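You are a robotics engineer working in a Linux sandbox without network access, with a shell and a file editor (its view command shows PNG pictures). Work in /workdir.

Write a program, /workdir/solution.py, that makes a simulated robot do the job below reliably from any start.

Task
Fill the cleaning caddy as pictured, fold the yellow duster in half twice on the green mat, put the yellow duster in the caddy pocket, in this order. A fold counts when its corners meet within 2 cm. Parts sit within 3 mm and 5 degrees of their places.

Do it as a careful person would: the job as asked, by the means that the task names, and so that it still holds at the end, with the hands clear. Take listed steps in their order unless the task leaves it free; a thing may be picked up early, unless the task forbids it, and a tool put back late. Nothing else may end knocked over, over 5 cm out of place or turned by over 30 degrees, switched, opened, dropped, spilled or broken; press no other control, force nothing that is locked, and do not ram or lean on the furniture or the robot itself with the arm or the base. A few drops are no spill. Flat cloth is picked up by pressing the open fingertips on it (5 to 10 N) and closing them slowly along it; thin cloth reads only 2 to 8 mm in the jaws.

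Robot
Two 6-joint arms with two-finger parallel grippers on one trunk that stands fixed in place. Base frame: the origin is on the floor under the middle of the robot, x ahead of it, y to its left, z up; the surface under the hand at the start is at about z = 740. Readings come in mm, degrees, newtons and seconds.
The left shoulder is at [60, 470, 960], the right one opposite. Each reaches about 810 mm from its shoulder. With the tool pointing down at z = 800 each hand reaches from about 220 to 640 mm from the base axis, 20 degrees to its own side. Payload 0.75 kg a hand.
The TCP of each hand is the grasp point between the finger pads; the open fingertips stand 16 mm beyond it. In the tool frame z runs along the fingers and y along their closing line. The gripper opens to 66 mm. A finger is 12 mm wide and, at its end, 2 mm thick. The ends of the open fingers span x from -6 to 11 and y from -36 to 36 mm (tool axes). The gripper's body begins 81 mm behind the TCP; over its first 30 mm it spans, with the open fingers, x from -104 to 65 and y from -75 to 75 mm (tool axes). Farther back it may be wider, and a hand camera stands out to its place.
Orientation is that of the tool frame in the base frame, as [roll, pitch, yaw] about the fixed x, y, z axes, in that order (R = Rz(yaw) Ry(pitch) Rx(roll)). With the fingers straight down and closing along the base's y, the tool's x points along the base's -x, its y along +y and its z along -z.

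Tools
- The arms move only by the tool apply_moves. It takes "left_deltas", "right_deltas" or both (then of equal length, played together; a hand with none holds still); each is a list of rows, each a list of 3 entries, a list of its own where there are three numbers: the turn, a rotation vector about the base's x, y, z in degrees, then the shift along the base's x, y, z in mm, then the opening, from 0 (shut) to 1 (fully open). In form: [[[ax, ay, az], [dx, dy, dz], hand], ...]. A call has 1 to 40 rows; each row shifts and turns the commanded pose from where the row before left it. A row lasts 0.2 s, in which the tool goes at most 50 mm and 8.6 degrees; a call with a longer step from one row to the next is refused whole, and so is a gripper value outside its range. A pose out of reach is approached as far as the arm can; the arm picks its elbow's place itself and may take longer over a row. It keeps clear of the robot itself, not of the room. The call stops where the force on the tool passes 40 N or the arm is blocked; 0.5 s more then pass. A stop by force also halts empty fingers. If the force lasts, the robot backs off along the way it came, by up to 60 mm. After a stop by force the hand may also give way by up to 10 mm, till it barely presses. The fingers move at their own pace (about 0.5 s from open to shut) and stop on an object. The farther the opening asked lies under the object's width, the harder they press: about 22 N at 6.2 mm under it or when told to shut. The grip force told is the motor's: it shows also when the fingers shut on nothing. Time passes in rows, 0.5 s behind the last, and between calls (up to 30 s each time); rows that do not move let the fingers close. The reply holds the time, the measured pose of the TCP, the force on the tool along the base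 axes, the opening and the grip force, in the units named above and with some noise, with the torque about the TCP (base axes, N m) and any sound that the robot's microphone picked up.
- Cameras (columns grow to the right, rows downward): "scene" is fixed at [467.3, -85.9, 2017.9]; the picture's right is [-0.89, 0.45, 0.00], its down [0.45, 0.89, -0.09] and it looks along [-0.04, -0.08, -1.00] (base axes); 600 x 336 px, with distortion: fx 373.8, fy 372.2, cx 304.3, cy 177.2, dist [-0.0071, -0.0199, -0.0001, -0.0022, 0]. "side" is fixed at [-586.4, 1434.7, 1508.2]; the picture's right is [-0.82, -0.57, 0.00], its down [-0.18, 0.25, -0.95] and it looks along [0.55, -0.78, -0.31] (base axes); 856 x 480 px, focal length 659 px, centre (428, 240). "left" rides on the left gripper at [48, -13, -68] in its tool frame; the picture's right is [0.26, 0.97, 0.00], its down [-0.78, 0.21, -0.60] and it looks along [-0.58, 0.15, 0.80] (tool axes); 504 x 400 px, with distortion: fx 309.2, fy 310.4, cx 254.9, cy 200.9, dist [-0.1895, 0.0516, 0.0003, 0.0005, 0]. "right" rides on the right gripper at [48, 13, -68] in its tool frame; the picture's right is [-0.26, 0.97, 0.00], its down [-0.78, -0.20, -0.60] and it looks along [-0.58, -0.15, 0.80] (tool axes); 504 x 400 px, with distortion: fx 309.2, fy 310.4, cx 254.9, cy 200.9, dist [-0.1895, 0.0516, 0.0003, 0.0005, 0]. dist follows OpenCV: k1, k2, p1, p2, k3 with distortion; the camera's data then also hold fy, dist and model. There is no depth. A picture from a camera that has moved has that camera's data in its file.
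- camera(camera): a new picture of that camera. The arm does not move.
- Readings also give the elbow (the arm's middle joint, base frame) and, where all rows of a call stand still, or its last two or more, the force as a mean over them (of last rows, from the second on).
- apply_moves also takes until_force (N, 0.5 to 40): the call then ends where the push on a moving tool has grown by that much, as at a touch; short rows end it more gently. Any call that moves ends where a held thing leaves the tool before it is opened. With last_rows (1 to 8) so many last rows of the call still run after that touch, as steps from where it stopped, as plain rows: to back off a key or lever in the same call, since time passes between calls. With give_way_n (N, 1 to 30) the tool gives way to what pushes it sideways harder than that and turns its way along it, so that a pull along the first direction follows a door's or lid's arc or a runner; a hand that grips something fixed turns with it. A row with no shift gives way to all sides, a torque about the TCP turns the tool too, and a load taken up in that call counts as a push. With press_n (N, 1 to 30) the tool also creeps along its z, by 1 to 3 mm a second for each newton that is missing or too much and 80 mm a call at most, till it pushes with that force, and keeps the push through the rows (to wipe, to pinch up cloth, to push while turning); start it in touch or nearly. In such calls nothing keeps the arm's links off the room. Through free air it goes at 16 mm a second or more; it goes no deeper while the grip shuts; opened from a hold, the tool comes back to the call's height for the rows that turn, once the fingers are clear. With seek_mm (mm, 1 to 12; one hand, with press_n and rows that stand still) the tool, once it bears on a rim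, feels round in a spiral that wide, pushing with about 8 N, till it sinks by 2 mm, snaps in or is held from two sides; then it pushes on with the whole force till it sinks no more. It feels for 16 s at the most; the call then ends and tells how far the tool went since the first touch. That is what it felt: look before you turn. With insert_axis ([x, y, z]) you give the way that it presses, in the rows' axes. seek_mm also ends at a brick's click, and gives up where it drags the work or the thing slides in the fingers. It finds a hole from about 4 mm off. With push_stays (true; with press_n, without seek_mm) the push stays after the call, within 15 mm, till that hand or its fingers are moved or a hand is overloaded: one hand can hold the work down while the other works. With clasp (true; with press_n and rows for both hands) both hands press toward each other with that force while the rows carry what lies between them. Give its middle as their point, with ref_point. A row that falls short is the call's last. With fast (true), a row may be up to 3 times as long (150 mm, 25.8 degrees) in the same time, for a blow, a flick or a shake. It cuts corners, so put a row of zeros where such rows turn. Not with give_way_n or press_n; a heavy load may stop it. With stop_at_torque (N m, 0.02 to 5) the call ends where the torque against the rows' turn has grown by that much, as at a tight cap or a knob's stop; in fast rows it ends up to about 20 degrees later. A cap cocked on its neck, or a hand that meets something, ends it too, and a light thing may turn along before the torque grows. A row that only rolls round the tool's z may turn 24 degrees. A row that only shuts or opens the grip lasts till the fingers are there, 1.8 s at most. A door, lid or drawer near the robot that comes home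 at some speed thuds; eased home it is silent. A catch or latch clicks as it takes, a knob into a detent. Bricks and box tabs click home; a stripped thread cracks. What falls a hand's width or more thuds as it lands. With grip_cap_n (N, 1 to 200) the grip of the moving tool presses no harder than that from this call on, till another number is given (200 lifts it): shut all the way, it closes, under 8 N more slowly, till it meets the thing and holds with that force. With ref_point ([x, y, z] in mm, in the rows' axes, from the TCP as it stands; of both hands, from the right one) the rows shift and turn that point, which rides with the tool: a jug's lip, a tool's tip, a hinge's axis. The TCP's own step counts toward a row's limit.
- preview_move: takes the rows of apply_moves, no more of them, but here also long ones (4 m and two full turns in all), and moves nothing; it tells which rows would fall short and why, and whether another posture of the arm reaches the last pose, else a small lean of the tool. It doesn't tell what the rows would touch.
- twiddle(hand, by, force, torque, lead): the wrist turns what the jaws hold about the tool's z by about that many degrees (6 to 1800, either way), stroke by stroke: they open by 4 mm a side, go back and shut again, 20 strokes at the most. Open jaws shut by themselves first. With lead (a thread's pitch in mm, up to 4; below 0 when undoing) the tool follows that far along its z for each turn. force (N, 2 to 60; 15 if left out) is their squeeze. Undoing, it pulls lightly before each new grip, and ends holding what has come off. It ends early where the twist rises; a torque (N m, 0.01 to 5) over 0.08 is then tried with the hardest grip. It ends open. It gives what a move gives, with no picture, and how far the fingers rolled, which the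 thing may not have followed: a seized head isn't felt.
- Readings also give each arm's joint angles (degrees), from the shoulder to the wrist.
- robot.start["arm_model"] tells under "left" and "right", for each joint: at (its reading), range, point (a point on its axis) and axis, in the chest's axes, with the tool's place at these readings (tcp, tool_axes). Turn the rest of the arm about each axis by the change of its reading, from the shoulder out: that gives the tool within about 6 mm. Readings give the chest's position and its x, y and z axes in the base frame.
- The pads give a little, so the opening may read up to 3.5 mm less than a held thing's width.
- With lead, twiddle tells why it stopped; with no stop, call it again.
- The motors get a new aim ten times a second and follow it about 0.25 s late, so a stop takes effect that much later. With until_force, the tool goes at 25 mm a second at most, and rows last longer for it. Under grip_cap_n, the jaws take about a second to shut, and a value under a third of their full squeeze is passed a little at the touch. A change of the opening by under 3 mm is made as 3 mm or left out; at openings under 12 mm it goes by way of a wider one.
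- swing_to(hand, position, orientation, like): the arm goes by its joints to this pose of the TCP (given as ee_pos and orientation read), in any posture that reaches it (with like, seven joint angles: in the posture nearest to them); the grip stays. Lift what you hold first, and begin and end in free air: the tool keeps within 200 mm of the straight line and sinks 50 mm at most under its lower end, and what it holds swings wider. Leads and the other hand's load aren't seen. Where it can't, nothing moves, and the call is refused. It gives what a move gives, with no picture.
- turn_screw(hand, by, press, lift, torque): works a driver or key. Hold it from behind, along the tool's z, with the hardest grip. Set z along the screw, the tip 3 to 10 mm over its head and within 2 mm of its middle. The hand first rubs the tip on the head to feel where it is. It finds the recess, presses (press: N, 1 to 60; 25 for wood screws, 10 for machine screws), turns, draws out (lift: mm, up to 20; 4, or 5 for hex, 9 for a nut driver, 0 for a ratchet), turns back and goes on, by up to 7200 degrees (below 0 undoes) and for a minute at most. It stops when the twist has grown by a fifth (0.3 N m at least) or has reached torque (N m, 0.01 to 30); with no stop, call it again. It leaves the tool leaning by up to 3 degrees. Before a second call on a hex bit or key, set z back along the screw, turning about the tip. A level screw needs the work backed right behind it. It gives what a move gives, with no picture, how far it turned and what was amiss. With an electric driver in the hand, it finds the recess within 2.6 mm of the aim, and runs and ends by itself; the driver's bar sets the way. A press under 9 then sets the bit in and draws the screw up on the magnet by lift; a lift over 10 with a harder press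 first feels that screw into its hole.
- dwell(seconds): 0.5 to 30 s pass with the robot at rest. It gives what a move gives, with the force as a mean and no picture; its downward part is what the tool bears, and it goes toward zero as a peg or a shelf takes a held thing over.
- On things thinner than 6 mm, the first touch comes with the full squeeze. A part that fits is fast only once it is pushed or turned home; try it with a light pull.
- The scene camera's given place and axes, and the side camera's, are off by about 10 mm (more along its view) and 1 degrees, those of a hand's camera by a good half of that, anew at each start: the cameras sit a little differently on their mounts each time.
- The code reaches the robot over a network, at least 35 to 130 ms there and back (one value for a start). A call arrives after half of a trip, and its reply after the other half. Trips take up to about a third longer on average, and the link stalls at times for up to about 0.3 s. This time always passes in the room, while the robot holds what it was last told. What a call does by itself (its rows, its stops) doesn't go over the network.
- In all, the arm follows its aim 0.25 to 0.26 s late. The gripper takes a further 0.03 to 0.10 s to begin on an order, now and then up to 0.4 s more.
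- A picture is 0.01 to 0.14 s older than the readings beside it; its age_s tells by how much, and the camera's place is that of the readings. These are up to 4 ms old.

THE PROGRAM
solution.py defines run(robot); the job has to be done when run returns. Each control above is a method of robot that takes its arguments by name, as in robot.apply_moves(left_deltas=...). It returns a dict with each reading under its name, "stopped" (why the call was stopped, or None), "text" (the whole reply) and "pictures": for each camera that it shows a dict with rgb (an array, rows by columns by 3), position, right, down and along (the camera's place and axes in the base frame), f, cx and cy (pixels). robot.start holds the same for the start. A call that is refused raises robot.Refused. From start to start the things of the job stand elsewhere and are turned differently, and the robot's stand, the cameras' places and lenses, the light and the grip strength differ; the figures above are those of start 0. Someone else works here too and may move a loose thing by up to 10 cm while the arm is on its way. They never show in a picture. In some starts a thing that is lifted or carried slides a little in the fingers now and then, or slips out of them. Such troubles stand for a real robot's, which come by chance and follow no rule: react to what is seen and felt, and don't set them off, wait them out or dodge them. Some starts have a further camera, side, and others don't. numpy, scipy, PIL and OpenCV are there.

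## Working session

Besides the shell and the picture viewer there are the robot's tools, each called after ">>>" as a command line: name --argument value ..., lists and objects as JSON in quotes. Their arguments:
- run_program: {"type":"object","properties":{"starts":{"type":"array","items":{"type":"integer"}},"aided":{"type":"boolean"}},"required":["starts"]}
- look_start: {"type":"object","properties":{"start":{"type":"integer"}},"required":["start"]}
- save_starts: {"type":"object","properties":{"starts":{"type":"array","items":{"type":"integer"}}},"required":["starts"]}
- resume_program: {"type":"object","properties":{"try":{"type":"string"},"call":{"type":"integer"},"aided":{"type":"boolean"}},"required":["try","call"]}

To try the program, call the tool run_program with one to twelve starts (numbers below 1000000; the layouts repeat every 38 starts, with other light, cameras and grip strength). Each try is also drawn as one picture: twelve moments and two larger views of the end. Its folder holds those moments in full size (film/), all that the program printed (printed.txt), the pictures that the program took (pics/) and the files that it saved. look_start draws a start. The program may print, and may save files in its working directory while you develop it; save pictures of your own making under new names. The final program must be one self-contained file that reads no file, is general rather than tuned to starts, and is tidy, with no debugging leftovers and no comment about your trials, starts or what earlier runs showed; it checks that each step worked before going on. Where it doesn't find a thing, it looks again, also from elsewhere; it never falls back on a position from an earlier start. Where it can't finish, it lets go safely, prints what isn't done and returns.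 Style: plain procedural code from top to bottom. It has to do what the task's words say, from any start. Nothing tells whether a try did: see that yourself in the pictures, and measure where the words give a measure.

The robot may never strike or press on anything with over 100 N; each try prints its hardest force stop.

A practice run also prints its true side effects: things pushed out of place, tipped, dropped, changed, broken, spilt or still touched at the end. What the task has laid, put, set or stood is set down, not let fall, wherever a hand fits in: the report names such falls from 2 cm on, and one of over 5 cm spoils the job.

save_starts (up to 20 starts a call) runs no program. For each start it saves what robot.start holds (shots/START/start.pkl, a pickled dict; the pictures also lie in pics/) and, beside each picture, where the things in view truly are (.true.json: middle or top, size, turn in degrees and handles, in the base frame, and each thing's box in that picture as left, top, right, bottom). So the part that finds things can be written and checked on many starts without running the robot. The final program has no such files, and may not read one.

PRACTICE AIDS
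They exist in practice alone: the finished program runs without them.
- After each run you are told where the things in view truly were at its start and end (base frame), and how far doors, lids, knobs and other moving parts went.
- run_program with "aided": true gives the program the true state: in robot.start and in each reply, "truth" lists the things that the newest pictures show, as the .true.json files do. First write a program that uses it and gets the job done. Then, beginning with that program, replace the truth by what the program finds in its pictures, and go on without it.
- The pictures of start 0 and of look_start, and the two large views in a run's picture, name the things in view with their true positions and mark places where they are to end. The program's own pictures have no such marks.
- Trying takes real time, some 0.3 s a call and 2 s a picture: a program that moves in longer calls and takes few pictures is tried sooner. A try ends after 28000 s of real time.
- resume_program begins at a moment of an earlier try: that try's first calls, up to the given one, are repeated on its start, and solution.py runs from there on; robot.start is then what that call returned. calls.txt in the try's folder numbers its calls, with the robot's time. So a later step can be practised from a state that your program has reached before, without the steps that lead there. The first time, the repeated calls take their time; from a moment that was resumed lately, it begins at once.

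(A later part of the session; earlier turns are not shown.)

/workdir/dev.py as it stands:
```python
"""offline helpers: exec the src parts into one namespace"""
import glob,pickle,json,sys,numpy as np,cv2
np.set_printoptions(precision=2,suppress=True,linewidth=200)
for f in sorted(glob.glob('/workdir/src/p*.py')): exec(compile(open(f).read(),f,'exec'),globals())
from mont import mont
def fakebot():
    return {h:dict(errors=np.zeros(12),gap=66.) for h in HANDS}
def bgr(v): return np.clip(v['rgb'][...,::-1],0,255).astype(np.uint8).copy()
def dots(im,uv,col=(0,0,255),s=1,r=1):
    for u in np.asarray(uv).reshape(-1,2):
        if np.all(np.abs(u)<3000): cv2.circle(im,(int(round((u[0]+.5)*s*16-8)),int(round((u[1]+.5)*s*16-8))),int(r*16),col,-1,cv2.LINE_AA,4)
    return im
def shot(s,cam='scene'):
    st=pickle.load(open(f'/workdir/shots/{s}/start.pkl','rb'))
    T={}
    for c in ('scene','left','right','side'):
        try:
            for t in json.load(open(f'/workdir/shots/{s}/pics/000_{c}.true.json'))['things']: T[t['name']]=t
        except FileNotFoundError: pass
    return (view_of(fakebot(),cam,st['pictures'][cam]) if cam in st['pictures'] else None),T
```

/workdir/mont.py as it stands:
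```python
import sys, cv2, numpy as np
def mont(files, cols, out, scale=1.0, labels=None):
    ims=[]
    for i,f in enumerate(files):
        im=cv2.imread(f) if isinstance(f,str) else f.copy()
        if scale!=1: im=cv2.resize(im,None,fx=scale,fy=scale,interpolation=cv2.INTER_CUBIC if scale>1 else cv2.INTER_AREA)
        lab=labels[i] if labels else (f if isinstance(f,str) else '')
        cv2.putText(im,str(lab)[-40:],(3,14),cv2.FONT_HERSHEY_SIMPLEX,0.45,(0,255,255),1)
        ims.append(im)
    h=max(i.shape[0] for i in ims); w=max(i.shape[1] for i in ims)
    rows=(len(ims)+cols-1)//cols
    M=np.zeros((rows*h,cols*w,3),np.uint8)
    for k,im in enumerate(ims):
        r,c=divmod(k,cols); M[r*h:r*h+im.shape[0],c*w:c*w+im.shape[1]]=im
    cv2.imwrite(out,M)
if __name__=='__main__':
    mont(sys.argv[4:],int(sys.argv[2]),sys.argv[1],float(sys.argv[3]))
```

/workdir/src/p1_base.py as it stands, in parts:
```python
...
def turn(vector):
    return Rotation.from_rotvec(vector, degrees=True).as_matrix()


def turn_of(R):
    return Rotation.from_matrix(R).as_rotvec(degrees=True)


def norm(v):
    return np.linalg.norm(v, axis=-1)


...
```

>>> run_program --starts '[0,3,12,18,21,26]' --aided true

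```text
start 0: the program ran to its end; ended at 223 s after 100 calls; force stops 0; side effects: none; picture: runs/008_start0/film.png
truly, at the start (base frame, mm): cleaning caddy middle [496.0, -529.0, 753.0], turned -92.0 degrees; contact spray can middle [306.0, 272.0, 792.0], turned -56.0 degrees; key polish bottle middle [548.0, 134.0, 788.0], turned 142.0 degrees; swab tube middle [579.0, 216.0, 782.0], turned -48.0 degrees; key brush middle [475.0, 73.0, 786.0], turned -59.0 degrees; head cleaner bottle middle [617.0, 140.0, 775.0], turned -5.0 degrees; fader grease pot middle [309.0, 60.0, 763.0], turned -157.0 degrees; dust blower middle [489.0, 254.0, 794.0], turned -165.0 degrees; cleaning cassette box middle [459.0, 160.0, 773.0], turned -109.0 degrees; screen wipes pack middle [415.0, 66.0, 770.0], turned -98.0 degrees; yellow duster middle [414.0, -217.0, 743.0], its own corners [[252.0, -90.0, 743.0], [285.0, -369.0, 744.0], [567.0, -340.0, 743.0], [534.0, -61.0, 743.0]], 100% lying open; green mat top [410.0, -185.0, 742.0], turned -90.0 degrees; caddy pocket top [423.0, -527.0, 746.0], turned -92.0 degrees; modular synth middle [440.0, 705.0, 772.0], turned -90.0 degrees; yellow patch plug middle [337.0, 534.0, 745.0], turned -176.0 degrees; yellow patch plug middle [293.0, 534.0, 745.0], turned -177.0 degrees
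truly, at the end (base frame, mm): cleaning caddy middle [496.0, -529.0, 753.0], turned -92.0 degrees; contact spray can middle [306.0, 272.0, 792.0], turned -56.0 degrees; key polish bottle middle [548.0, 134.0, 788.0], turned 142.0 degrees; swab tube middle [579.0, 216.0, 782.0], turned -48.0 degrees; key brush middle [475.0, 73.0, 786.0], turned -59.0 degrees; head cleaner bottle middle [617.0, 140.0, 775.0], turned -5.0 degrees; fader grease pot middle [309.0, 60.0, 763.0], turned -157.0 degrees; dust blower middle [489.0, 254.0, 794.0], turned -165.0 degrees; cleaning cassette box middle [459.0, 160.0, 773.0], turned -109.0 degrees; screen wipes pack middle [415.0, 66.0, 770.0], turned -98.0 degrees; yellow duster middle [414.0, -217.0, 743.0], its own corners [[252.0, -90.0, 743.0], [285.0, -369.0, 744.0], [567.0, -340.0, 743.0], [534.0, -61.0, 743.0]], 100% lying open; green mat top [410.0, -185.0, 742.0], turned -90.0 degrees; caddy pocket top [423.0, -527.0, 746.0], turned -92.0 degrees; orange patch lead middle [405.0, 362.0, 742.0]; purple patch lead middle [495.0, 362.0, 742.0]; yellow patch lead middle [315.0, 437.0, 742.0]
 54.74  15.32 110.36  65.55] lead [-0.21 -0.24  0.11  0.49 -0.09  0.13] None
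[46 107s] right [ 218.8  -268.84 1001.39] [ 1.2   0.24 -2.79] [ 50.92 -31.88 133.63   0.95  57.32  76.44] lead [-0.46 -0.8   1.16  1.16 -1.02 -1.24] None
[48 112s] right [ 476.19 -428.95 1048.04] [-2.39 -1.85 -0.64] [-11.42   9.96  87.46  37.12  87.   131.42] lead [-0.61 -0.32  0.35  1.21 -0.92 -0.96] None
[50 117s] right [ 300.59 -107.58 1069.2 ] [ 1.51  0.58 -2.8 ] [ 61.52  11.63  74.62 -11.48  88.98 138.94] lead [-0.05 -1.13  1.07  0.56 -1.56  0.03] None
[52 122s] right [ 314.62 -415.89 1001.06] [-1.82 -0.71  0.24] [ -8.8  -38.53 143.79  36.9   49.71 160.33] lead [-0.3  -0.65  1.32  1.58 -1.87 -1.41] None
[53 128s] [ 412.98 -185.1     0.35] [410.0, -185.0, 742.0] 0.21254832714056143 0.9633051742344245 [-1.17 -0.33  0.02  2.71  0.29  1.91 -5.67 -8.3   0.12 -0.45 -0.35  0.03] [ 0.06  0.    0.02 -0.17 -0.92 -1.79 -4.21  1.34  3.06  0.42 -0.09 -0.07]
[55 140s] right [ 594.34 -498.14  910.01] [ 7.47 -0.06 -5.09] [   4.36   30.42   79.92  -24.9    56.62 -158.4 ] lead [ 0.13 -0.74  0.7  -0.7  -1.62  0.45] None
[57 144s] right [ 472.93 -602.51  915.49] [-2.16  1.95 -6.59] [ -24.03    4.74  122.86   37.15   24.26 -153.43] lead [ 0.11 -1.35  1.2   1.24 -2.27 -1.04] None
[59 147s] right [ 612.56 -592.55  936.2 ] [-4.51 -0.53  0.19] [ -12.6    52.15   30.38   -0.15  101.   -135.18] lead [ 0.24 -2.52  4.09 -0.59 -3.6   0.2 ] None
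[61 151s] right [ 523.94 -421.19  915.57] [-0.2   5.4  -4.48] [  25.54   18.93  112.98  -74.83   52.67 -106.96] lead [ 0.11 -1.5   1.74 -2.76 -1.06  2.86] None
[63 155s] right [ 472.05 -539.55  936.4 ] [-8.52  4.68 -4.16] [ -1.57  -2.73 129.58 -48.18  22.21 -67.76] lead [ 0.47 -0.44  0.65 -5.41 -0.38  5.84] None
[65 161s] right [ 503.25 -479.61  957.35] [ -9.84 -17.21  -2.45] [ 0.49 12.1  95.42 -9.68 66.14 24.21] lead [ 0.12  0.25 -0.94  0.13  0.42  0.16] None
[67 164s] right [ 600.63 -475.63  914.58] [ 0.16  5.33 -2.22] [  0.7   51.81  36.12  -2.01 102.09  62.  ] lead [-0.28  0.05 -1.    0.64  0.56  0.18] None
[69 167s] right [ 496.   -427.9   921.57] [-1.4  -1.65 -2.91] [ 13.21   5.16 120.19 -39.57  29.17 131.23] lead [-0.39 -0.85  0.46 -0.03 -1.28 -0.43] None
[71 173s] right [ 533.73 -653.18  925.34] [ 0.44 -4.51 -1.36] [-35.63  24.2   92.79  48.44  56.64 145.27] lead [-0.16 -0.39  1.33  1.91 -1.31 -1.7 ] None
[73 179s] right [ 596.3  -457.13  914.59] [-3.1  -4.49 -2.56] [  7.84  29.78  78.68 -21.92  60.86 152.38] lead [-0.04 -0.27  0.65  0.24 -1.38  0.07] None

start 3: the program ran to its end; ended at 229 s after 100 calls; force stops 0; side effects: none; picture: runs/008_start3/film.png
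truly, at the start (base frame, mm): cleaning caddy middle [471.0, -455.0, 753.0], turned 103.0 degrees; contact spray can middle [559.0, 207.0, 792.0], turned -19.0 degrees; key polish bottle middle [347.0, 202.0, 788.0], turned 78.0 degrees; swab tube middle [651.0, 319.0, 782.0], turned 174.0 degrees; key brush middle [601.0, 141.0, 786.0], turned 38.0 degrees; head cleaner bottle middle [280.0, 218.0, 775.0], turned 117.0 degrees; fader grease pot middle [336.0, 336.0, 763.0], turned -179.0 degrees; dust blower middle [642.0, 230.0, 794.0], turned -72.0 degrees; cleaning cassette box middle [528.0, 308.0, 773.0], turned -57.0 degrees; screen wipes pack middle [411.0, 190.0, 770.0], turned -113.0 degrees; yellow duster middle [470.0, -66.0, 743.0], its own corners [[320.0, 75.0, 743.0], [328.0, -206.0, 744.0], [612.0, -202.0, 743.0], [603.0, 79.0, 743.0]], 100% lying open; green mat top [460.0, -85.0, 742.0], turned -90.0 degrees; caddy pocket top [543.0, -438.0, 746.0], turned 103.0 degrees; modular synth middle [490.0, 805.0, 772.0], turned -90.0 degrees; yellow patch plug middle [387.0, 634.0, 745.0], turned -176.0 degrees; yellow patch plug middle [343.0, 634.0, 745.0], turned -177.0 degrees
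truly, at the end (base frame, mm): cleaning caddy middle [471.0, -455.0, 753.0], turned 103.0 degrees; contact spray can middle [559.0, 207.0, 792.0], turned -19.0 degrees; key polish bottle middle [347.0, 202.0, 788.0], turned 78.0 degrees; swab tube middle [651.0, 319.0, 782.0], turned 174.0 degrees; key brush middle [601.0, 141.0, 786.0], turned 38.0 degrees; head cleaner bottle middle [280.0, 218.0, 775.0], turned 117.0 degrees; fader grease pot middle [336.0, 336.0, 763.0], turned -179.0 degrees; dust blower middle [642.0, 230.0, 794.0], turned -72.0 degrees; cleaning cassette box middle [528.0, 308.0, 773.0], turned -57.0 degrees; screen wipes pack middle [411.0, 190.0, 770.0], turned -113.0 degrees; yellow duster middle [470.0, -66.0, 743.0], its own corners [[320.0, 75.0, 743.0], [328.0, -206.0, 744.0], [612.0, -202.0, 743.0], [603.0, 79.0, 743.0]], 100% lying open; green mat top [460.0, -85.0, 742.0], turned -90.0 degrees; caddy pocket top [543.0, -438.0, 746.0], turned 103.0 degrees; orange patch lead middle [455.0, 462.0, 742.0]; purple patch lead middle [545.0, 462.0, 742.0]; yellow patch lead middle [365.0, 537.0, 742.0]
 110.48  -7.31  62.74  70.03] lead [-0.01  0.62 -0.83  0.36 -0.06 -0.33] None
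[46 113s] right [ 413.29 -292.25  912.63] [-1.49 -1.35  0.97] [ 13.55  -0.92 135.29  78.27  27.1  119.94] lead [-0.23  1.03  1.39  7.92 -0.36 -8.12] None
[48 116s] right [ 536.21 -363.97 1019.6 ] [ 5.29 -3.13 -3.2 ] [ -3.42  21.3   78.66  42.23  78.38 137.52] lead [-0.23 -0.52  1.47  1.67 -1.38 -1.65] None
[50 119s] right [ 474.97 -107.43 1079.  ] [-2.37  5.43 -2.1 ] [ 39.58  39.79  26.8    6.1  101.9  147.51] lead [-0.31 -3.36  6.39  0.81 -4.58 -0.52] None
[52 122s] right [315.25 -42.03 964.43] [ -1.25  -7.17 -19.63] [ 69.65  24.16  82.94 -29.39  69.48 153.98] lead [-0.09 -1.94  1.02  0.29 -1.74  0.19] None
[53 128s] [456.72 -87.29   0.1 ] [460.0, -85.0, 742.0] 0.16778711594680684 0.9496840627194009 [-1.03 -0.68  0.69  2.63  0.66  0.42 -7.69  2.52  7.8  -0.45  0.44 -0.01] [ 0.87  0.06  0.22 -2.84  0.31  2.32 -4.09  3.94 -1.46 -0.29  0.31  0.02]
[55 140s] right [ 447.28 -502.44  931.69] [-31.15   1.05  -4.36] [  -3.24   10.89  102.35   -2.08   75.89 -159.72] lead [-0.1  -0.46  0.96  0.36 -2.68 -0.54] None
[57 142s] right [ 378.51 -442.03  910.01] [ 1.56  4.93 -0.92] [  18.69   -5.63  130.99  -28.67   46.54 -143.86] lead [-0.46 -1.16  1.64 -0.93 -3.18  0.37] None
[59 147s] right [ 315.68 -584.62  943.22] [-8.5   4.05 -0.75] [ -35.91  -13.67  129.15   19.67   62.49 -135.18] lead [ 0.27 -1.02  0.83  0.35 -2.65  0.22] None
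[61 153s] right [ 301.01 -372.25  915.57] [-2.01 -1.59 -1.1 ] [ 60.43  -4.67 146.42 -59.46  67.25 -91.57] lead [ 0.2   1.12  1.15 -1.99 -1.65  2.57] None
[63 160s] right [ 257.72 -494.44  912.41] [-3.69  2.4  -2.98] [-10.72 -38.08 154.57   7.57  44.01 -49.64] lead [ 1.62  1.18  0.65 -2.26 -2.14  2.96] None
[65 166s] right [ 284.5  -509.45  918.24] [-6.36  4.87 -7.82] [-48.89 -18.35 152.46  55.52  60.8    2.09] lead [-0.37  2.29 -0.26  0.33  0.06 -1.96] None
[67 170s] right [ 379.81 -427.32  899.92] [-3.92 -4.62 -7.18] [  8.63   1.24 122.23  -2.24  55.46  98.17] lead [-0.6   0.75 -0.01  0.89 -1.36 -1.2 ] None
[69 172s] right [ 492.15 -424.66  923.78] [  2.53  -0.52 -11.22] [  2.29  39.76  62.46   9.06 105.44  93.09] lead [-0.59  0.34 -0.26  1.11 -0.23 -0.44] None
[71 178s] right [ 338.71 -609.15  928.82] [ 2.27 -6.1   7.07] [-48.02  -4.89 126.82  40.86  60.37 151.04] lead [-0.51 -0.57  1.36  2.16 -1.72 -2.04] None
[73 184s] right [ 273.85 -381.63  921.57] [-4.72 -3.21 -1.88] [ 47.4  -32.01 154.81 -40.92  45.7  154.97] lead [-1.    0.05  0.88 -0.02 -2.72 -0.79] None

start 12: the program ran to its end; ended at 218 s after 101 calls; force stops 0; side effects: none; picture: runs/008_start12/film.png
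truly, at the start (base frame, mm): cleaning caddy middle [472.0, -394.0, 753.0], turned -102.0 degrees; contact spray can middle [317.0, 220.0, 794.0], turned -133.0 degrees; key polish bottle middle [495.0, 256.0, 788.0], turned -109.0 degrees; swab tube middle [379.0, 246.0, 782.0], turned 180.0 degrees; key brush middle [718.0, 295.0, 786.0], turned -171.0 degrees; head cleaner bottle middle [291.0, 109.0, 777.0], turned -91.0 degrees; fader grease pot middle [570.0, 417.0, 763.0], turned 29.0 degrees; dust blower middle [582.0, 340.0, 794.0], turned 8.0 degrees; cleaning cassette box middle [410.0, 349.0, 773.0], turned -80.0 degrees; screen wipes pack middle [350.0, 369.0, 770.0], turned -87.0 degrees; yellow duster middle [448.0, 17.0, 743.0], its own corners [[297.0, 157.0, 743.0], [307.0, -124.0, 744.0], [591.0, -118.0, 743.0], [580.0, 163.0, 743.0]], 100% lying open; green mat top [460.0, 15.0, 742.0], turned -90.0 degrees; caddy pocket top [400.0, -378.0, 746.0], turned -102.0 degrees
truly, at the end (base frame, mm): cleaning caddy middle [472.0, -394.0, 753.0], turned -102.0 degrees; contact spray can middle [317.0, 220.0, 794.0], turned -133.0 degrees; key polish bottle middle [495.0, 256.0, 788.0], turned -109.0 degrees; swab tube middle [379.0, 246.0, 782.0], turned 180.0 degrees; key brush middle [718.0, 295.0, 786.0], turned -171.0 degrees; head cleaner bottle middle [291.0, 109.0, 777.0], turned -91.0 degrees; fader grease pot middle [570.0, 417.0, 763.0], turned 29.0 degrees; dust blower middle [582.0, 340.0, 794.0], turned 8.0 degrees; cleaning cassette box middle [410.0, 349.0, 773.0], turned -80.0 degrees; screen wipes pack middle [350.0, 369.0, 770.0], turned -87.0 degrees; yellow duster middle [448.0, 17.0, 743.0], its own corners [[297.0, 157.0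, 743.0], [307.0, -124.0, 744.0], [591.0, -118.0, 743.0], [580.0, 163.0, 743.0]], 100% lying open; green mat top [460.0, 15.0, 742.0], turned -90.0 degrees; caddy pocket top [400.0, -378.0, 746.0], turned -102.0 degrees; orange patch lead middle [455.0, 562.0, 742.0]; yellow patch lead middle [365.0, 637.0, 742.0]; purple patch lead middle [545.0, 562.0, 742.0]
.61] [12.98 25.39 98.76 66.33 62.85 72.73] lead [-0.22  1.1  -1.2   1.04  1.06 -0.7 ] None
[47 107s] right [408.97 -67.85 970.45] [ -2.37  -0.65 -11.15] [ 48.82  21.83  81.83   1.23  55.19 148.12] lead [-0.43 -1.37  0.04  1.51 -1.3  -1.26] None
[49 110s] right [ 321.42   33.81 1009.18] [ -5.52  -4.91 -16.68] [ 69.72  37.64  49.02 -19.7   85.42 148.15] lead [-0.58 -0.03 -0.63  0.83 -0.59 -0.5 ] None
[51 114s] right [ 568.18 -210.03 1048.04] [2.12 1.13 5.36] [ 15.    42.93  33.1   37.14  94.99 154.12] lead [-0.35 -1.24  2.72  1.21 -1.96 -1.56] None
[53 119s] right [ 245.34  -91.98 1028.89] [ 0.36 -1.92  3.41] [ 72.9   -9.31 115.86 -31.63  39.72 161.72] lead [-0.48 -0.86  0.59  0.55 -1.8  -0.93] None
[54 124s] [459.76  11.91  -0.45] [460.0, 15.0, 742.0] 0.17434260437443277 0.9375914188200878 [-0.29 -0.39 -0.05  2.16 -0.3   1.07  0.51  0.71 -1.66 -0.13 -0.48 -0.03] [-0.72 -0.01  0.09  0.41  1.5  -2.5   2.59  6.65 -2.01 -0.05  0.27 -0.11]
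[56 135s] right [ 521.15 -543.17  925.86] [-15.39  -5.52  -5.11] [ -19.     14.84  101.79   28.13   51.68 -156.32] lead [ 0.11 -0.05  0.71  1.74 -2.34 -1.66] None
[58 139s] right [ 560.51 -379.69  910.01] [-8.01  1.92 -3.26] [  19.48   24.02   89.91  -26.21   53.28 -155.91] lead [-0.33  0.08  0.2  -0.16 -2.29 -0.06] None
[60 142s] right [ 474.56 -320.63  915.57] [ 0.68  3.86 -5.48] [  41.46   16.41  117.57  -75.6    51.85 -103.04] lead [-0.25 -0.65  1.22 -2.33 -1.56  2.39] None
[62 147s] right [ 592.68 -454.18  932.05] [5.81 9.39 3.16] [  4.93  53.11  29.35  -4.73 105.81 -96.04] lead [ 0.18 -2.87  5.28 -0.23 -4.39  0.53] None
[64 150s] right [ 446.82 -463.39  933.84] [-4.19 -4.48 -6.23] [  6.12  -4.22 126.7  -19.44  29.81 -68.12] lead [ 0.44 -0.66  0.85 -2.98 -2.09  3.36] None
[66 154s] right [ 492.2  -403.54  948.8 ] [-14.81  -1.1   -3.37] [ 9.2  13.39 94.65  0.56 67.53  8.76] lead [ 0.47  0.69 -0.69 -0.65 -0.3   0.81] None
[68 158s] right [ 448.86 -333.47  921.57] [-0.86  3.78  0.47] [ 29.13   0.47 126.19 -44.35  24.69 137.8 ] lead [-0.48 -0.45 -0.09  1.39 -1.06 -1.69] None
[70 164s] right [ 536.48 -544.41  925.34] [-0.09 -1.1  -4.08] [-22.81  20.37  98.9   47.15  53.68 140.98] lead [-0.43  0.31  0.82  2.43 -0.91 -2.25] None
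[72 170s] right [ 553.16 -339.29  914.59] [-4.09 -1.24 -3.92] [ 22.82  25.24  86.35 -22.69  56.27 154.85] lead [-0.43  0.19  0.44  0.93 -1.49 -0.64] None
[74 172s] right [ 625.51 -399.73  972.22] [0.7  2.09 1.14] [  7.27  47.69  31.77   1.72  94.98 160.11] lead [-0.2  -1.16  2.07  1.18 -2.18 -0.21] None

start 18: the program ran to its end; ended at 218 s after 101 calls; force stops 0; side effects: none; picture: runs/008_start18/film.png
truly, at the start (base frame, mm): cleaning caddy middle [494.0, -403.0, 754.0], turned -173.0 degrees; contact spray can middle [699.0, 208.0, 792.0], turned -84.0 degrees; key polish bottle middle [694.0, 272.0, 788.0], turned -34.0 degrees; swab tube middle [631.0, 362.0, 782.0], turned -159.0 degrees; key brush middle [514.0, 349.0, 786.0], turned -107.0 degrees; head cleaner bottle middle [459.0, 350.0, 775.0], turned -42.0 degrees; fader grease pot middle [371.0, 222.0, 763.0], turned 136.0 degrees; dust blower middle [486.0, 218.0, 794.0], turned -28.0 degrees; cleaning cassette box middle [311.0, 327.0, 773.0], turned -48.0 degrees; screen wipes pack middle [600.0, 292.0, 770.0], turned 99.0 degrees; yellow duster middle [461.0, -36.0, 743.0], its own corners [[304.0, 98.0, 743.0], [326.0, -182.0, 744.0], [609.0, -165.0, 743.0], [587.0, 115.0, 743.0]], 100% lying open; green mat top [460.0, -35.0, 742.0], turned -90.0 degrees; caddy pocket top [485.0, -330.0, 747.0], turned -173.0 degrees; yellow patch plug middle [343.0, 684.0, 745.0], turned -177.0 degrees; yellow patch plug middle [387.0, 684.0, 745.0], turned -176.0 degrees; yellow patch lead middle [365.0, 587.0, 742.0]
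truly, at the end (base frame, mm): cleaning caddy middle [494.0, -403.0, 754.0], turned -173.0 degrees; contact spray can middle [699.0, 208.0, 792.0], turned -84.0 degrees; key polish bottle middle [694.0, 272.0, 788.0], turned -34.0 degrees; swab tube middle [631.0, 362.0, 782.0], turned -159.0 degrees; key brush middle [514.0, 349.0, 786.0], turned -107.0 degrees; head cleaner bottle middle [459.0, 350.0, 775.0], turned -42.0 degrees; fader grease pot middle [371.0, 222.0, 763.0], turned 136.0 degrees; dust blower middle [486.0, 218.0, 794.0], turned -28.0 degrees; cleaning cassette box middle [311.0, 327.0, 773.0], turned -48.0 degrees; screen wipes pack middle [600.0, 292.0, 770.0], turned 99.0 degrees; yellow duster middle [461.0, -36.0, 743.0], its own corners [[304.0, 98.0, 743.0], [326.0, -182.0, 744.0], [609.0, -165.0, 743.0], [587.0, 115.0, 743.0]], 100% lying open; green mat top [460.0, -35.0, 742.0], turned -90.0 degrees; caddy pocket top [485.0, -330.0, 747.0], turned -173.0 degrees; purple patch lead middle [545.0, 512.0, 742.0]; orange patch lead middle [455.0, 512.0, 742.0]; purple patch plug middle [567.0, 609.0, 745.0], turned -176.0 degrees
8  68.32  61.96  71.1 ] lead [-0.35  1.16 -0.89  1.49  1.19 -1.63] None
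[46 106s] right [ 443.78 -101.39  970.45] [ -2.28  -2.61 -15.85] [ 43.62  22.15  82.05   0.61  55.41 147.42] lead [-0.44 -1.65  0.23  1.58 -1.5  -1.5 ] None
[48 108s] right [ 365.81    7.79 1009.18] [ -2.71  -2.89 -16.28] [ 64.35  38.75  46.99 -19.85  86.55 147.55] lead [-0.41 -1.18  1.76  1.05 -1.65 -0.11] None
[50 113s] right [ 589.44 -257.42 1048.04] [0.26 0.72 4.06] [  9.78  41.87  35.33  37.14  94.14 155.33] lead [-0.47 -1.44  3.09  1.66 -2.24 -1.68] None
[52 117s] right [ 278.64 -110.57 1028.89] [-0.54 -1.93  2.01] [ 67.95  -9.26 116.06 -32.09  39.82 161.8 ] lead [-0.53 -1.25  1.07  1.2  -2.08 -1.09] None
[53 123s] [464.08 -32.42   0.49] [460.0, -35.0, 742.0] 0.31702051335146053 0.8874739039665971 [-0.78 -0.1  -0.6   1.14  1.46  4.12  6.02 -4.34 -6.51 -0.03  0.23 -0.08] [-0.7   0.24 -0.69  3.   -0.57 -2.58  1.15  2.42 -2.17 -0.07  0.31 -0.08]
[55 134s] right [ 573.29 -526.17  932.69] [-11.4    1.05  -1.42] [  -4.02   39.81   55.16   -6.94   95.57 -155.78] lead [-0.26 -1.51  2.68  0.47 -3.35 -0.07] None
[57 136s] right [ 471.97 -576.78  912.3 ] [ 2.27 -0.13 -1.05] [ -20.02   10.95  107.85   14.79   50.32 -149.9 ] lead [-0.4  -0.98  1.18  1.05 -3.06 -0.96] None
[59 141s] right [ 432.5  -390.07  916.57] [-4.01  3.61  4.61] [ 38.31   6.38 130.07 -75.53  57.   -98.52] lead [-0.33  0.53  1.39 -2.83 -1.82  2.81] None
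[61 146s] right [ 380.72 -525.97  934.84] [-4.11  3.1   0.42] [ -3.83 -17.33 138.91 -18.47  31.9  -66.21] lead [ 0.27 -0.13  1.13 -3.08 -2.37  3.66] None
[63 149s] right [ 366.61 -514.79  928.94] [-5.79  7.8  -2.79] [  2.81 -23.85 155.48 -81.17  14.8  -44.98] lead [ -0.07   1.28   1.53 -19.64   0.17  19.84] None
[66 160s] right [ 410.36 -526.47  919.24] [-14.99   7.73  -7.97] [-31.18  -0.6  134.7   57.08  52.21  13.88] lead [-0.32  1.67 -0.26  0.41  0.27 -1.63] None
[68 165s] right [ 458.44 -454.49  947.23] [  3.88 -61.7   -8.39] [  4.82  14.11  98.34 -26.09  73.73  38.21] lead [-0.03  1.08 -0.99 -0.51  0.5   0.54] None
[70 171s] right [ 453.81 -471.83  916.31] [-2.6  -0.4  -9.57] [  2.4   -2.67 132.89 -17.59  16.53 162.26] lead [-0.99 -0.21  0.59  3.91 -2.31 -4.34] None
[72 174s] right [ 594.42 -509.73  936.39] [-0.12  5.32 -2.66] [ -5.72  49.55  36.89   4.56 103.77 157.31] lead [-0.59 -1.08  2.22  1.2  -2.34 -0.4 ] None
[74 176s] right [ 521.08 -560.19  960.25] [ 4.67 -2.66 -4.88] [-16.87  16.92  89.97  14.03  63.55 160.09] lead [-0.65 -1.59  1.81  1.76 -2.4  -1.57] None

start 21: the program ran to its end; ended at 216 s after 99 calls; force stops 0; side effects: none; picture: runs/008_start21/film.png
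truly, at the start (base frame, mm): cleaning caddy middle [486.0, -427.0, 753.0], turned -94.0 degrees; contact spray can middle [410.0, 150.0, 792.0], turned 178.0 degrees; key polish bottle middle [485.0, 193.0, 788.0], turned -97.0 degrees; swab tube middle [319.0, 159.0, 782.0], turned -90.0 degrees; key brush middle [543.0, 143.0, 786.0], turned -118.0 degrees; head cleaner bottle middle [592.0, 263.0, 775.0], turned 72.0 degrees; fader grease pot middle [524.0, 309.0, 763.0], turned -44.0 degrees; dust blower middle [610.0, 194.0, 794.0], turned 91.0 degrees; cleaning cassette box middle [434.0, 292.0, 773.0], turned -50.0 degrees; screen wipes pack middle [748.0, 195.0, 770.0], turned -109.0 degrees; yellow duster middle [475.0, -102.0, 743.0], its own corners [[311.0, 23.0, 743.0], [348.0, -256.0, 744.0], [630.0, -223.0, 743.0], [593.0, 56.0, 743.0]], 100% lying open; green mat top [460.0, -85.0, 742.0], turned -90.0 degrees; caddy pocket top [413.0, -422.0, 746.0], turned -94.0 degrees; yellow patch plug middle [343.0, 634.0, 745.0], turned -177.0 degrees; yellow patch plug middle [387.0, 634.0, 745.0], turned -176.0 degrees; orange patch plug middle [433.0, 559.0, 745.0], turned -177.0 degrees
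truly, at the end (base frame, mm): cleaning caddy middle [486.0, -427.0, 753.0], turned -94.0 degrees; contact spray can middle [410.0, 150.0, 792.0], turned 178.0 degrees; key polish bottle middle [485.0, 193.0, 788.0], turned -97.0 degrees; swab tube middle [319.0, 159.0, 782.0], turned -90.0 degrees; key brush middle [543.0, 143.0, 786.0], turned -118.0 degrees; head cleaner bottle middle [592.0, 263.0, 775.0], turned 72.0 degrees; fader grease pot middle [524.0, 309.0, 763.0], turned -44.0 degrees; dust blower middle [610.0, 194.0, 794.0], turned 91.0 degrees; cleaning cassette box middle [434.0, 292.0, 773.0], turned -50.0 degrees; screen wipes pack middle [748.0, 195.0, 770.0], turned -109.0 degrees; yellow duster middle [475.0, -102.0, 743.0], its own corners [[311.0, 23.0, 743.0], [348.0, -256.0, 744.0], [630.0, -223.0, 743.0], [593.0, 56.0, 743.0]], 100% lying open; green mat top [460.0, -85.0, 742.0], turned -90.0 degrees; caddy pocket top [413.0, -422.0, 746.0], turned -94.0 degrees; orange patch lead middle [455.0, 462.0, 742.0]; yellow patch lead middle [365.0, 537.0, 742.0]; purple patch lead middle [545.0, 462.0, 742.0]
-6.48] [ 77.37  -8.84 109.75 -16.43  75.32  40.7 ] lead [ 0.5  -0.27  0.78 -0.82 -0.55  1.15] None
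[47 110s] right [ 386.59 -269.11  912.63] [-4.59 -1.19 -1.63] [ 18.2   -2.87 137.81  77.25  27.22 119.97] lead [-0.28  1.16  1.48  8.03 -0.15 -7.8 ] None
[49 115s] right [421.16 -40.07 962.72] [-2.16  1.07 -9.32] [ 50.77  51.55  28.27  -1.63 101.99 131.47] lead [-0.28 -1.35  2.38  0.76 -2.17  0.08] None
[51 120s] right [ 515.63 -329.13 1019.6 ] [ 1.97 16.33  6.8 ] [  1.09  19.39  82.88  49.34  78.57 144.67] lead [-0.57 -1.64  2.2   2.34 -1.31 -2.05] None
[53 124s] right [ 383.86 -127.14  970.45] [-3.96 -6.16 -3.55] [ 45.35   8.69 100.02   3.45  48.95 146.87] lead [-0.37 -1.35  1.54  1.69 -2.52 -1.88] None
[54 129s] [465.86 -84.98   0.29] [460.0, -85.0, 742.0] 0.22889946669873568 0.9095668729176583 [-1.83 -0.36  0.39  3.37  0.34 -0.21  0.08 -2.49 -1.19 -0.37 -0.59  0.03] [-0.2   0.35 -0.45  0.91 -0.96  1.54 -1.27  2.77  6.7   0.34 -0.25  0.01]
[56 139s] right [ 531.7  -561.13  925.86] [-6.97  1.31  3.14] [ -20.81   16.47   98.53   30.16   54.39 -159.04] lead [-0.04 -0.01  0.87  1.82 -2.7  -2.09] None
[58 143s] right [ 548.95 -379.74  970.62] [-4.14 -3.11 -8.47] [  21.89   16.76   93.28  -36.75   58.1  -146.13] lead [-0.07 -1.47  1.34 -1.12 -2.78  1.36] None
[60 148s] right [ 460.72 -478.36  933.84] [1.56 4.77 6.08] [  3.3   -3.17 123.25 -14.94  32.47 -72.54] lead [ 0.41 -0.87  1.82 -3.62 -3.06  4.32] None
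[62 151s] right [ 573.48 -479.64  969.69] [ 5.62 -7.6  -6.04] [  0.81  46.75  36.16  -7.81 109.38 -64.85] lead [ 0.15 -1.88  3.5  -0.57 -2.95  0.73] None
[64 155s] right [ 473.68 -444.68  908.86] [-9.18  7.38 -7.36] [ 15.14   1.48 134.81 -84.18  22.46 -46.01] lead [ 0.08 -0.05  1.48 -9.9   0.09 10.39] None
[66 161s] right [ 508.52 -420.43  948.8 ] [-9.11 -0.12 -1.4 ] [ 6.37 16.7  89.36 -0.32 72.47 11.66] lead [ 0.06  0.62 -0.6  -0.62  0.02  0.85] None
[68 165s] right [ 490.17 -474.99  918.24] [-9.2   3.73 -9.19] [-18.4   11.12 119.22  60.5   50.35  17.8 ] lead [-0.32 -0.08  0.23  0.86  0.21 -1.49] None
[70 169s] right [ 533.63 -415.38  931.2 ] [ -1.32 -15.97  -4.74] [  5.55   9.77 109.42  -4.    31.72 121.5 ] lead [-0.51 -0.59 -0.1   2.15 -1.34 -2.32] None
[72 173s] right [ 575.69 -549.95  941.87] [-2.19 -0.65 -3.78] [-21.59  27.7   81.62  38.44  67.1  137.64] lead [-0.32 -0.19  0.93  2.07 -1.58 -1.67] None
[74 175s] right [ 631.87 -423.62  916.67] [ 0.91  2.14 -2.34] [  4.99  52.79  33.18  -0.75  95.14 158.83] lead [-0.32 -2.19  4.33  1.01 -3.91  0.01] None

start 26: the program ran to its end; ended at 228 s after 102 calls; force stops 0; side effects: none; picture: runs/008_start26/film.png
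truly, at the start (base frame, mm): cleaning caddy middle [447.0, -435.0, 754.0], turned -14.0 degrees; contact spray can middle [479.0, 185.0, 792.0], turned -93.0 degrees; key polish bottle middle [625.0, 175.0, 788.0], turned -66.0 degrees; swab tube middle [284.0, 190.0, 782.0], turned -54.0 degrees; key brush middle [468.0, 290.0, 786.0], turned -52.0 degrees; head cleaner bottle middle [682.0, 268.0, 775.0], turned -102.0 degrees; fader grease pot middle [555.0, 213.0, 763.0], turned -162.0 degrees; dust blower middle [404.0, 176.0, 794.0], turned 80.0 degrees; cleaning cassette box middle [421.0, 279.0, 773.0], turned -97.0 degrees; screen wipes pack middle [621.0, 293.0, 770.0], turned 95.0 degrees; yellow duster middle [464.0, -70.0, 743.0], its own corners [[300.0, 55.0, 743.0], [337.0, -224.0, 744.0], [619.0, -191.0, 743.0], [582.0, 88.0, 743.0]], 100% lying open; green mat top [460.0, -85.0, 742.0], turned -90.0 degrees; caddy pocket top [430.0, -507.0, 747.0], turned -14.0 degrees; caddy leaflet middle [744.0, -85.0, 873.0], turned -90.0 degrees
truly, at the end (base frame, mm): cleaning caddy middle [447.0, -435.0, 754.0], turned -14.0 degrees; contact spray can middle [479.0, 185.0, 792.0], turned -93.0 degrees; key polish bottle middle [625.0, 175.0, 788.0], turned -66.0 degrees; swab tube middle [284.0, 190.0, 782.0], turned -54.0 degrees; key brush middle [468.0, 290.0, 786.0], turned -52.0 degrees; head cleaner bottle middle [682.0, 268.0, 775.0], turned -102.0 degrees; fader grease pot middle [555.0, 213.0, 763.0], turned -162.0 degrees; dust blower middle [404.0, 176.0, 794.0], turned 80.0 degrees; cleaning cassette box middle [421.0, 279.0, 773.0], turned -97.0 degrees; screen wipes pack middle [621.0, 293.0, 770.0], turned 95.0 degrees; yellow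 duster middle [464.0, -70.0, 743.0], its own corners [[300.0, 55.0, 743.0], [337.0, -224.0, 744.0], [619.0, -191.0, 743.0], [582.0, 88.0, 743.0]], 100% lying open; green mat top [460.0, -85.0, 742.0], turned -90.0 degrees; caddy pocket top [430.0, -507.0, 747.0], turned -14.0 degrees; purple patch lead middle [545.0, 462.0, 742.0]; orange patch lead middle [455.0, 462.0, 742.0]; purple patch plug middle [567.0, 559.0, 745.0], turned -176.0 degrees
 [ 58.68  -7.74 107.9   -4.55  61.91  70.62] lead [-0.17 -0.6   0.32  0.26 -0.47 -0.21] None
[47 109s] right [ 404.05 -333.78  972.46] [-0.45  3.18  2.44] [  3.33 -11.39 135.77  70.87  39.19 109.68] lead [-0.99 -0.11  1.52  4.52  0.24 -4.58] None
[49 114s] right [464.41 -71.8  971.41] [ 0.89 -4.1  -3.61] [ 43.73  46.44  35.2    1.34  95.48 127.23] lead [-0.24 -0.71  0.92  1.02 -1.29 -0.22] None
[51 118s] right [ 546.72 -353.74 1019.6 ] [-1.02  3.64 -6.5 ] [ -2.52  23.27  77.92  46.14  78.59 146.97] lead [-0.55 -1.59  1.38  1.78 -1.03 -1.54] None
[53 124s] right [324.99 -32.32 964.43] [-4.19 -2.98 -2.63] [ 69.45  24.49  79.28 -29.29  69.63 151.77] lead [-0.53 -0.61  0.84  0.76 -1.74 -0.15] None
[54 129s] [462.99 -77.19   0.09] [460.0, -85.0, 742.0] 0.33137848798147823 0.8374972363475569 [ 1.52  0.66 -0.46 -6.61 -0.28  0.09 -1.97 -0.59 -3.85 -0.13 -0.41  0.01] [-0.62 -0.34  0.14  3.55 -1.66  2.48  2.95 -0.9   4.3   0.26 -0.3   0.08]
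[56 142s] right [ 543.53 -345.85  932.69] [-4.56 -1.52 -0.79] [  16.71   36.78   60.52   -7.82   93.11 -161.2 ] lead [-0.35 -1.48  2.11  0.37 -2.74 -0.29] None
[58 145s] right [ 466.7  -429.07  912.3 ] [ 0.57 -1.11 -5.4 ] [  -0.63    9.3   111.12   15.33   50.64 -155.59] lead [-0.19 -1.21  1.24  0.77 -2.73 -0.8 ] None
[60 150s] right [ 363.67 -268.42  916.57] [-4.24  0.99  1.26] [  61.12    5.86  131.92  -75.6    59.51 -101.3 ] lead [-0.35 -0.15  1.5  -2.51 -1.71  2.15] None
[62 155s] right [ 363.37 -413.86  934.84] [-3.73  1.73  1.4 ] [ 16.61 -20.25 140.88 -18.39  33.38 -73.05] lead [ 0.68 -0.36  1.44 -3.68 -2.19  4.42] None
[64 158s] right [ 368.27 -378.1   909.86] [-4.14  3.51  0.  ] [ 33.64 -13.87 151.11 -89.56  27.14 -37.54] lead [ 0.38  1.28  1.84 -8.7   0.7   9.31] None
[67 168s] right [ 391.27 -403.83  919.24] [-24.33   5.99 -14.34] [-11.85  -2.03 137.81  55.88  54.34   6.9 ] lead [-0.35  2.01 -0.86  0.13  0.63 -1.39] None
[69 173s] right [ 469.39 -273.48  925.54] [  8.25 -20.93 -21.48] [ 30.44  44.82  57.38 -20.42 109.1   28.74] lead [-0.28  0.95 -1.68 -0.38  0.79  0.27] None
[71 175s] right [ 424.2  -309.75  927.5 ] [ 1.41 -0.46  2.26] [25.46 15.43 95.39 -6.09 76.09 29.24] lead [-0.1  -0.44 -0.27 -0.11  0.07  0.01] None
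[73 181s] right [ 573.91 -342.99  917.81] [-0.1   0.52 -3.03] [ 10.83  56.3   28.97   7.04 111.77 152.12] lead [-0.63 -1.61  2.61  1.04 -2.29 -0.34] None
[75 184s] right [ 412.56 -337.34  916.31] [1.37 0.79 1.56] [ 23.66  -6.23 134.98 -20.59  17.25 158.58] lead [-1.25 -0.77  1.03  4.43 -2.48 -5.25] None
```

```bash
cd /workdir && cat > t_drift.py <<'E'
from dev import *
def P(r,h): return np.array(r[h+'_ee_pos']),Rotation.from_euler('xyz',r[h+'_orientation'],degrees=True).as_matrix()
L=pickle.load(open('runs/008_start18/log.pkl','rb')); st=pickle.load(open('shots/18/start.pkl','rb'))
for h in ('right',):
    prev=P(st,h); cmd=P(st,h); c2=P(st,h); t0=0
    for e in L:
        if e['call']!='apply_moves': continue
        rows=e['kw'].get(h+'_deltas'); now=P(e['reply'],h)
        if rows:
            def app(c):
                p,R=c
                for a,d,o in rows: p=p+d; R=turn(a)@R
                return p,R
            cmd=app(cmd); loc=app(prev)
            print(e['n'],len(rows),'dt %.1f'%(e['clock']-t0),'tracked',now[0]-cmd[0],turn_of(now[1]@cmd[1].T),'| rebased',now[0]-loc[0],turn_of(now[1]@loc[1].T),'ang %.0f'%sum(norm(np.array(r[0])) for r in rows),'F',e['reply'][h+'_wrist_force'])
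        prev=now; t0=e['clock']
E
python3 t_drift.py; grep -v "^\[" runs/008_start18/printed.txt | head; head -30 runs/008_start18/calls.txt | cut -c1-200
```

```text
1 22 dt 5.1 tracked [ 1.33 -0.39  2.46] [ 0.87 -0.2   0.08] | rebased [ 1.33 -0.39  2.46] [ 0.87 -0.2   0.08] ang 36 F [4.2, -3.2, 2.6]
28 40 dt 9.0 tracked [-3.73 -1.21  2.22] [-1.63  1.22 -0.92] | rebased [-3.86 -1.62 -0.74] [-0.98  1.6  -0.37] ang 234 F [-3.4, -3.0, 0.5]
29 11 dt 2.7 tracked [-1.47 -2.45 -1.54] [-1.61  0.22 -1.09] | rebased [ 2.27 -1.24 -3.76] [0.19 0.74 0.12] ang 47 F [-1.9, -4.5, -0.5]
31 18 dt 4.3 tracked [-0.59 -1.48  0.36] [-1.25  1.64  0.54] | rebased [0.87 0.97 1.9 ] [-1.1  -0.18 -0.15] ang 95 F [-7.1, -2.8, -2.7]
33 7 dt 2.1 tracked [ 1.9  -0.92 -8.24] [-1.65  2.61 -0.05] | rebased [ 2.49  0.56 -8.6 ] [-0.63  0.75 -0.22] ang 27 F [5.7, 4.2, -0.5]
35 9 dt 2.5 tracked [3.12 1.79 3.69] [-1.21  1.66 -0.48] | rebased [ 1.22  2.71 11.93] [ 0.61 -0.77  0.1 ] ang 22 F [4.2, 3.5, 0.0]
37 17 dt 4.1 tracked [0.45 0.04 1.53] [-0.12  1.83 -0.37] | rebased [-2.67 -1.75 -2.15] [-0.71 -0.16  0.02] ang 79 F [-4.2, -5.0, -1.4]
39 15 dt 3.8 tracked [ 1.93  0.22 -5.27] [-0.04  1.14  0.15] | rebased [ 1.48  0.18 -6.81] [-1.76  0.41 -0.06] ang 74 F [5.3, 5.1, -0.5]
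41 23 dt 5.3 tracked [-0.13  1.17  2.81] [-1.44  0.23 -0.65] | rebased [-2.06  0.95  8.08] [-2.43  0.82 -0.63] ang 129 F [4.8, 2.1, 0.4]
43 10 dt 2.7 tracked [-3.64 -1.06 -0.06] [-1.61  0.46 -0.56] | rebased [-3.52 -2.23 -2.86] [-0.05  0.23 -0.84] ang 40 F [-5.9, -0.9, 0.5]
45 12 dt 3.1 tracked [ -2.51  -2.88 -15.81] [-2.72  1.47 -0.55] | rebased [  1.13  -1.82 -15.75] [-1.25  1.37  0.41] ang 53 F [3.3, 2.5, -2.2]
47 8 dt 2.4 tracked [-0.18  0.61 -1.06] [-1.28 -0.48 -0.31] | rebased [ 2.32  3.5  14.74] [ 1.56 -0.76  1.01] ang 32 F [-4.6, -9.2, -2.5]
49 19 dt 4.5 tracked [-0.54 -0.29 -1.78] [-1.89  0.85  0.16] | rebased [-0.36 -0.9  -0.72] [-0.76  0.3  -0.47] ang 78 F [-11.9, -1.6, -4.2]
51 20 dt 4.7 tracked [ 1.7   0.59 -3.44] [-1.79 -0.15 -0.96] | rebased [ 2.24  0.88 -1.66] [-0.91  0.73  0.7 ] ang 88 F [2.3, 4.9, 0.9]
53 23 dt 5.4 tracked [-0.76  2.25 -1.17] [0.91 0.27 0.26] | rebased [-2.46  1.66  2.26] [2.26 1.77 0.03] ang 80 F [1.2, -0.6, -2.9]
54 32 dt 11.0 tracked [-1.6   0.83  1.31] [-0.36  2.18 -0.15] | rebased [-0.84 -1.41  2.48] [ 0.46  2.54 -0.55] ang 189 F [-9.3, 0.7, -2.0]
56 9 dt 2.5 tracked [-3.86  3.73 -3.55] [0.73 2.87 0.7 ] | rebased [-2.26  2.9  -4.86] [-0.01  0.83  0.23] ang 43 F [6.6, -2.1, -1.8]
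58 22 dt 5.1 tracked [-0.84 -0.19  7.23] [-0.52  0.56 -1.44] | rebased [ 3.02 -3.93 10.78] [ 0.86 -0.54  1.03] ang 98 F [-0.1, 0.6, 2.4]
60 22 dt 5.1 tracked [-1.71  1.34  1.15] [0.56 1.84 0.57] | rebased [-0.87  1.53 -6.08] [-0.85  1.14  0.15] ang 122 F [4.0, 0.5, -0.7]
62 10 dt 2.8 tracked [-2.02  0.53  3.39] [ 0.27  2.28 -0.18] | rebased [-0.31 -0.81  2.25] [1.   0.47 0.3 ] ang 51 F [3.7, 0.9, -0.3]
64 40 dt 8.8 tracked [-2.94  2.81  2.8 ] [-0.9   0.05 -0.38] | rebased [-0.92  2.28 -0.6 ] [0.38 1.61 0.73] ang 236 F [-4.0, 1.4, -0.7]
65 9 dt 2.3 tracked [-0.24  0.8   6.66] [-0.44 -0.27 -0.75] | rebased [ 2.71 -2.01  3.86] [ 0.4  -0.26 -0.25] ang 38 F [-0.3, -0.2, 2.9]
67 19 dt 4.5 tracked [-3.4   1.67  2.  ] [ 0.62 -0.26  0.53] | rebased [-3.16  0.87 -4.65] [0.5  0.62 0.34] ang 102 F [-5.7, -0.9, -0.2]
69 25 dt 5.7 tracked [-2.15  1.03 -1.45] [-0.96  1.5  -0.51] | rebased [ 1.25 -0.65 -3.46] [-0.16  1.78 -0.44] ang 134 F [6.9, 0.8, -1.4]
71 11 dt 2.9 tracked [-1.63  1.45  1.25] [-1.14  1.36  0.35] | rebased [0.52 0.42 2.7 ] [-0.66 -0.37 -0.13] ang 51 F [-13.6, 1.4, -2.5]
73 8 dt 2.3 tracked [-0.18  1.16 -5.39] [-0.42  2.7   0.26] | rebased [ 1.45 -0.29 -6.64] [0.24 1.02 0.14] ang 32 F [7.2, -1.4, -0.3]
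75 25 dt 5.8 tracked [1.48 0.37 2.68] [ 0.88 -0.55  0.13] | rebased [ 1.65 -0.79  8.07] [2.08 1.92 0.06] ang 149 F [4.0, -2.8, 1.6]
1 5.1 s apply_moves
2 5.1 s camera
3 14.2 s apply_moves
4 14.3 s camera
5 18.5 s apply_moves
6 18.6 s camera
7 20.8 s apply_moves
8 20.9 s camera
9 26.5 s apply_moves
10 26.6 s camera
11 29.2 s apply_moves
12 29.3 s camera
13 35.1 s apply_moves
14 35.2 s camera
15 39.0 s apply_moves
16 39.0 s camera
17 43.5 s apply_moves
18 43.5 s camera
19 49.0 s apply_moves
20 49.0 s camera
21 51.6 s apply_moves
22 51.7 s camera
23 56.3 s apply_moves
24 56.4 s camera
25 59.1 s apply_moves
26 59.1 s camera
27 66.2 s apply_moves
28 75.2 s apply_moves
29 77.9 s apply_moves
30 78.0 s camera
```

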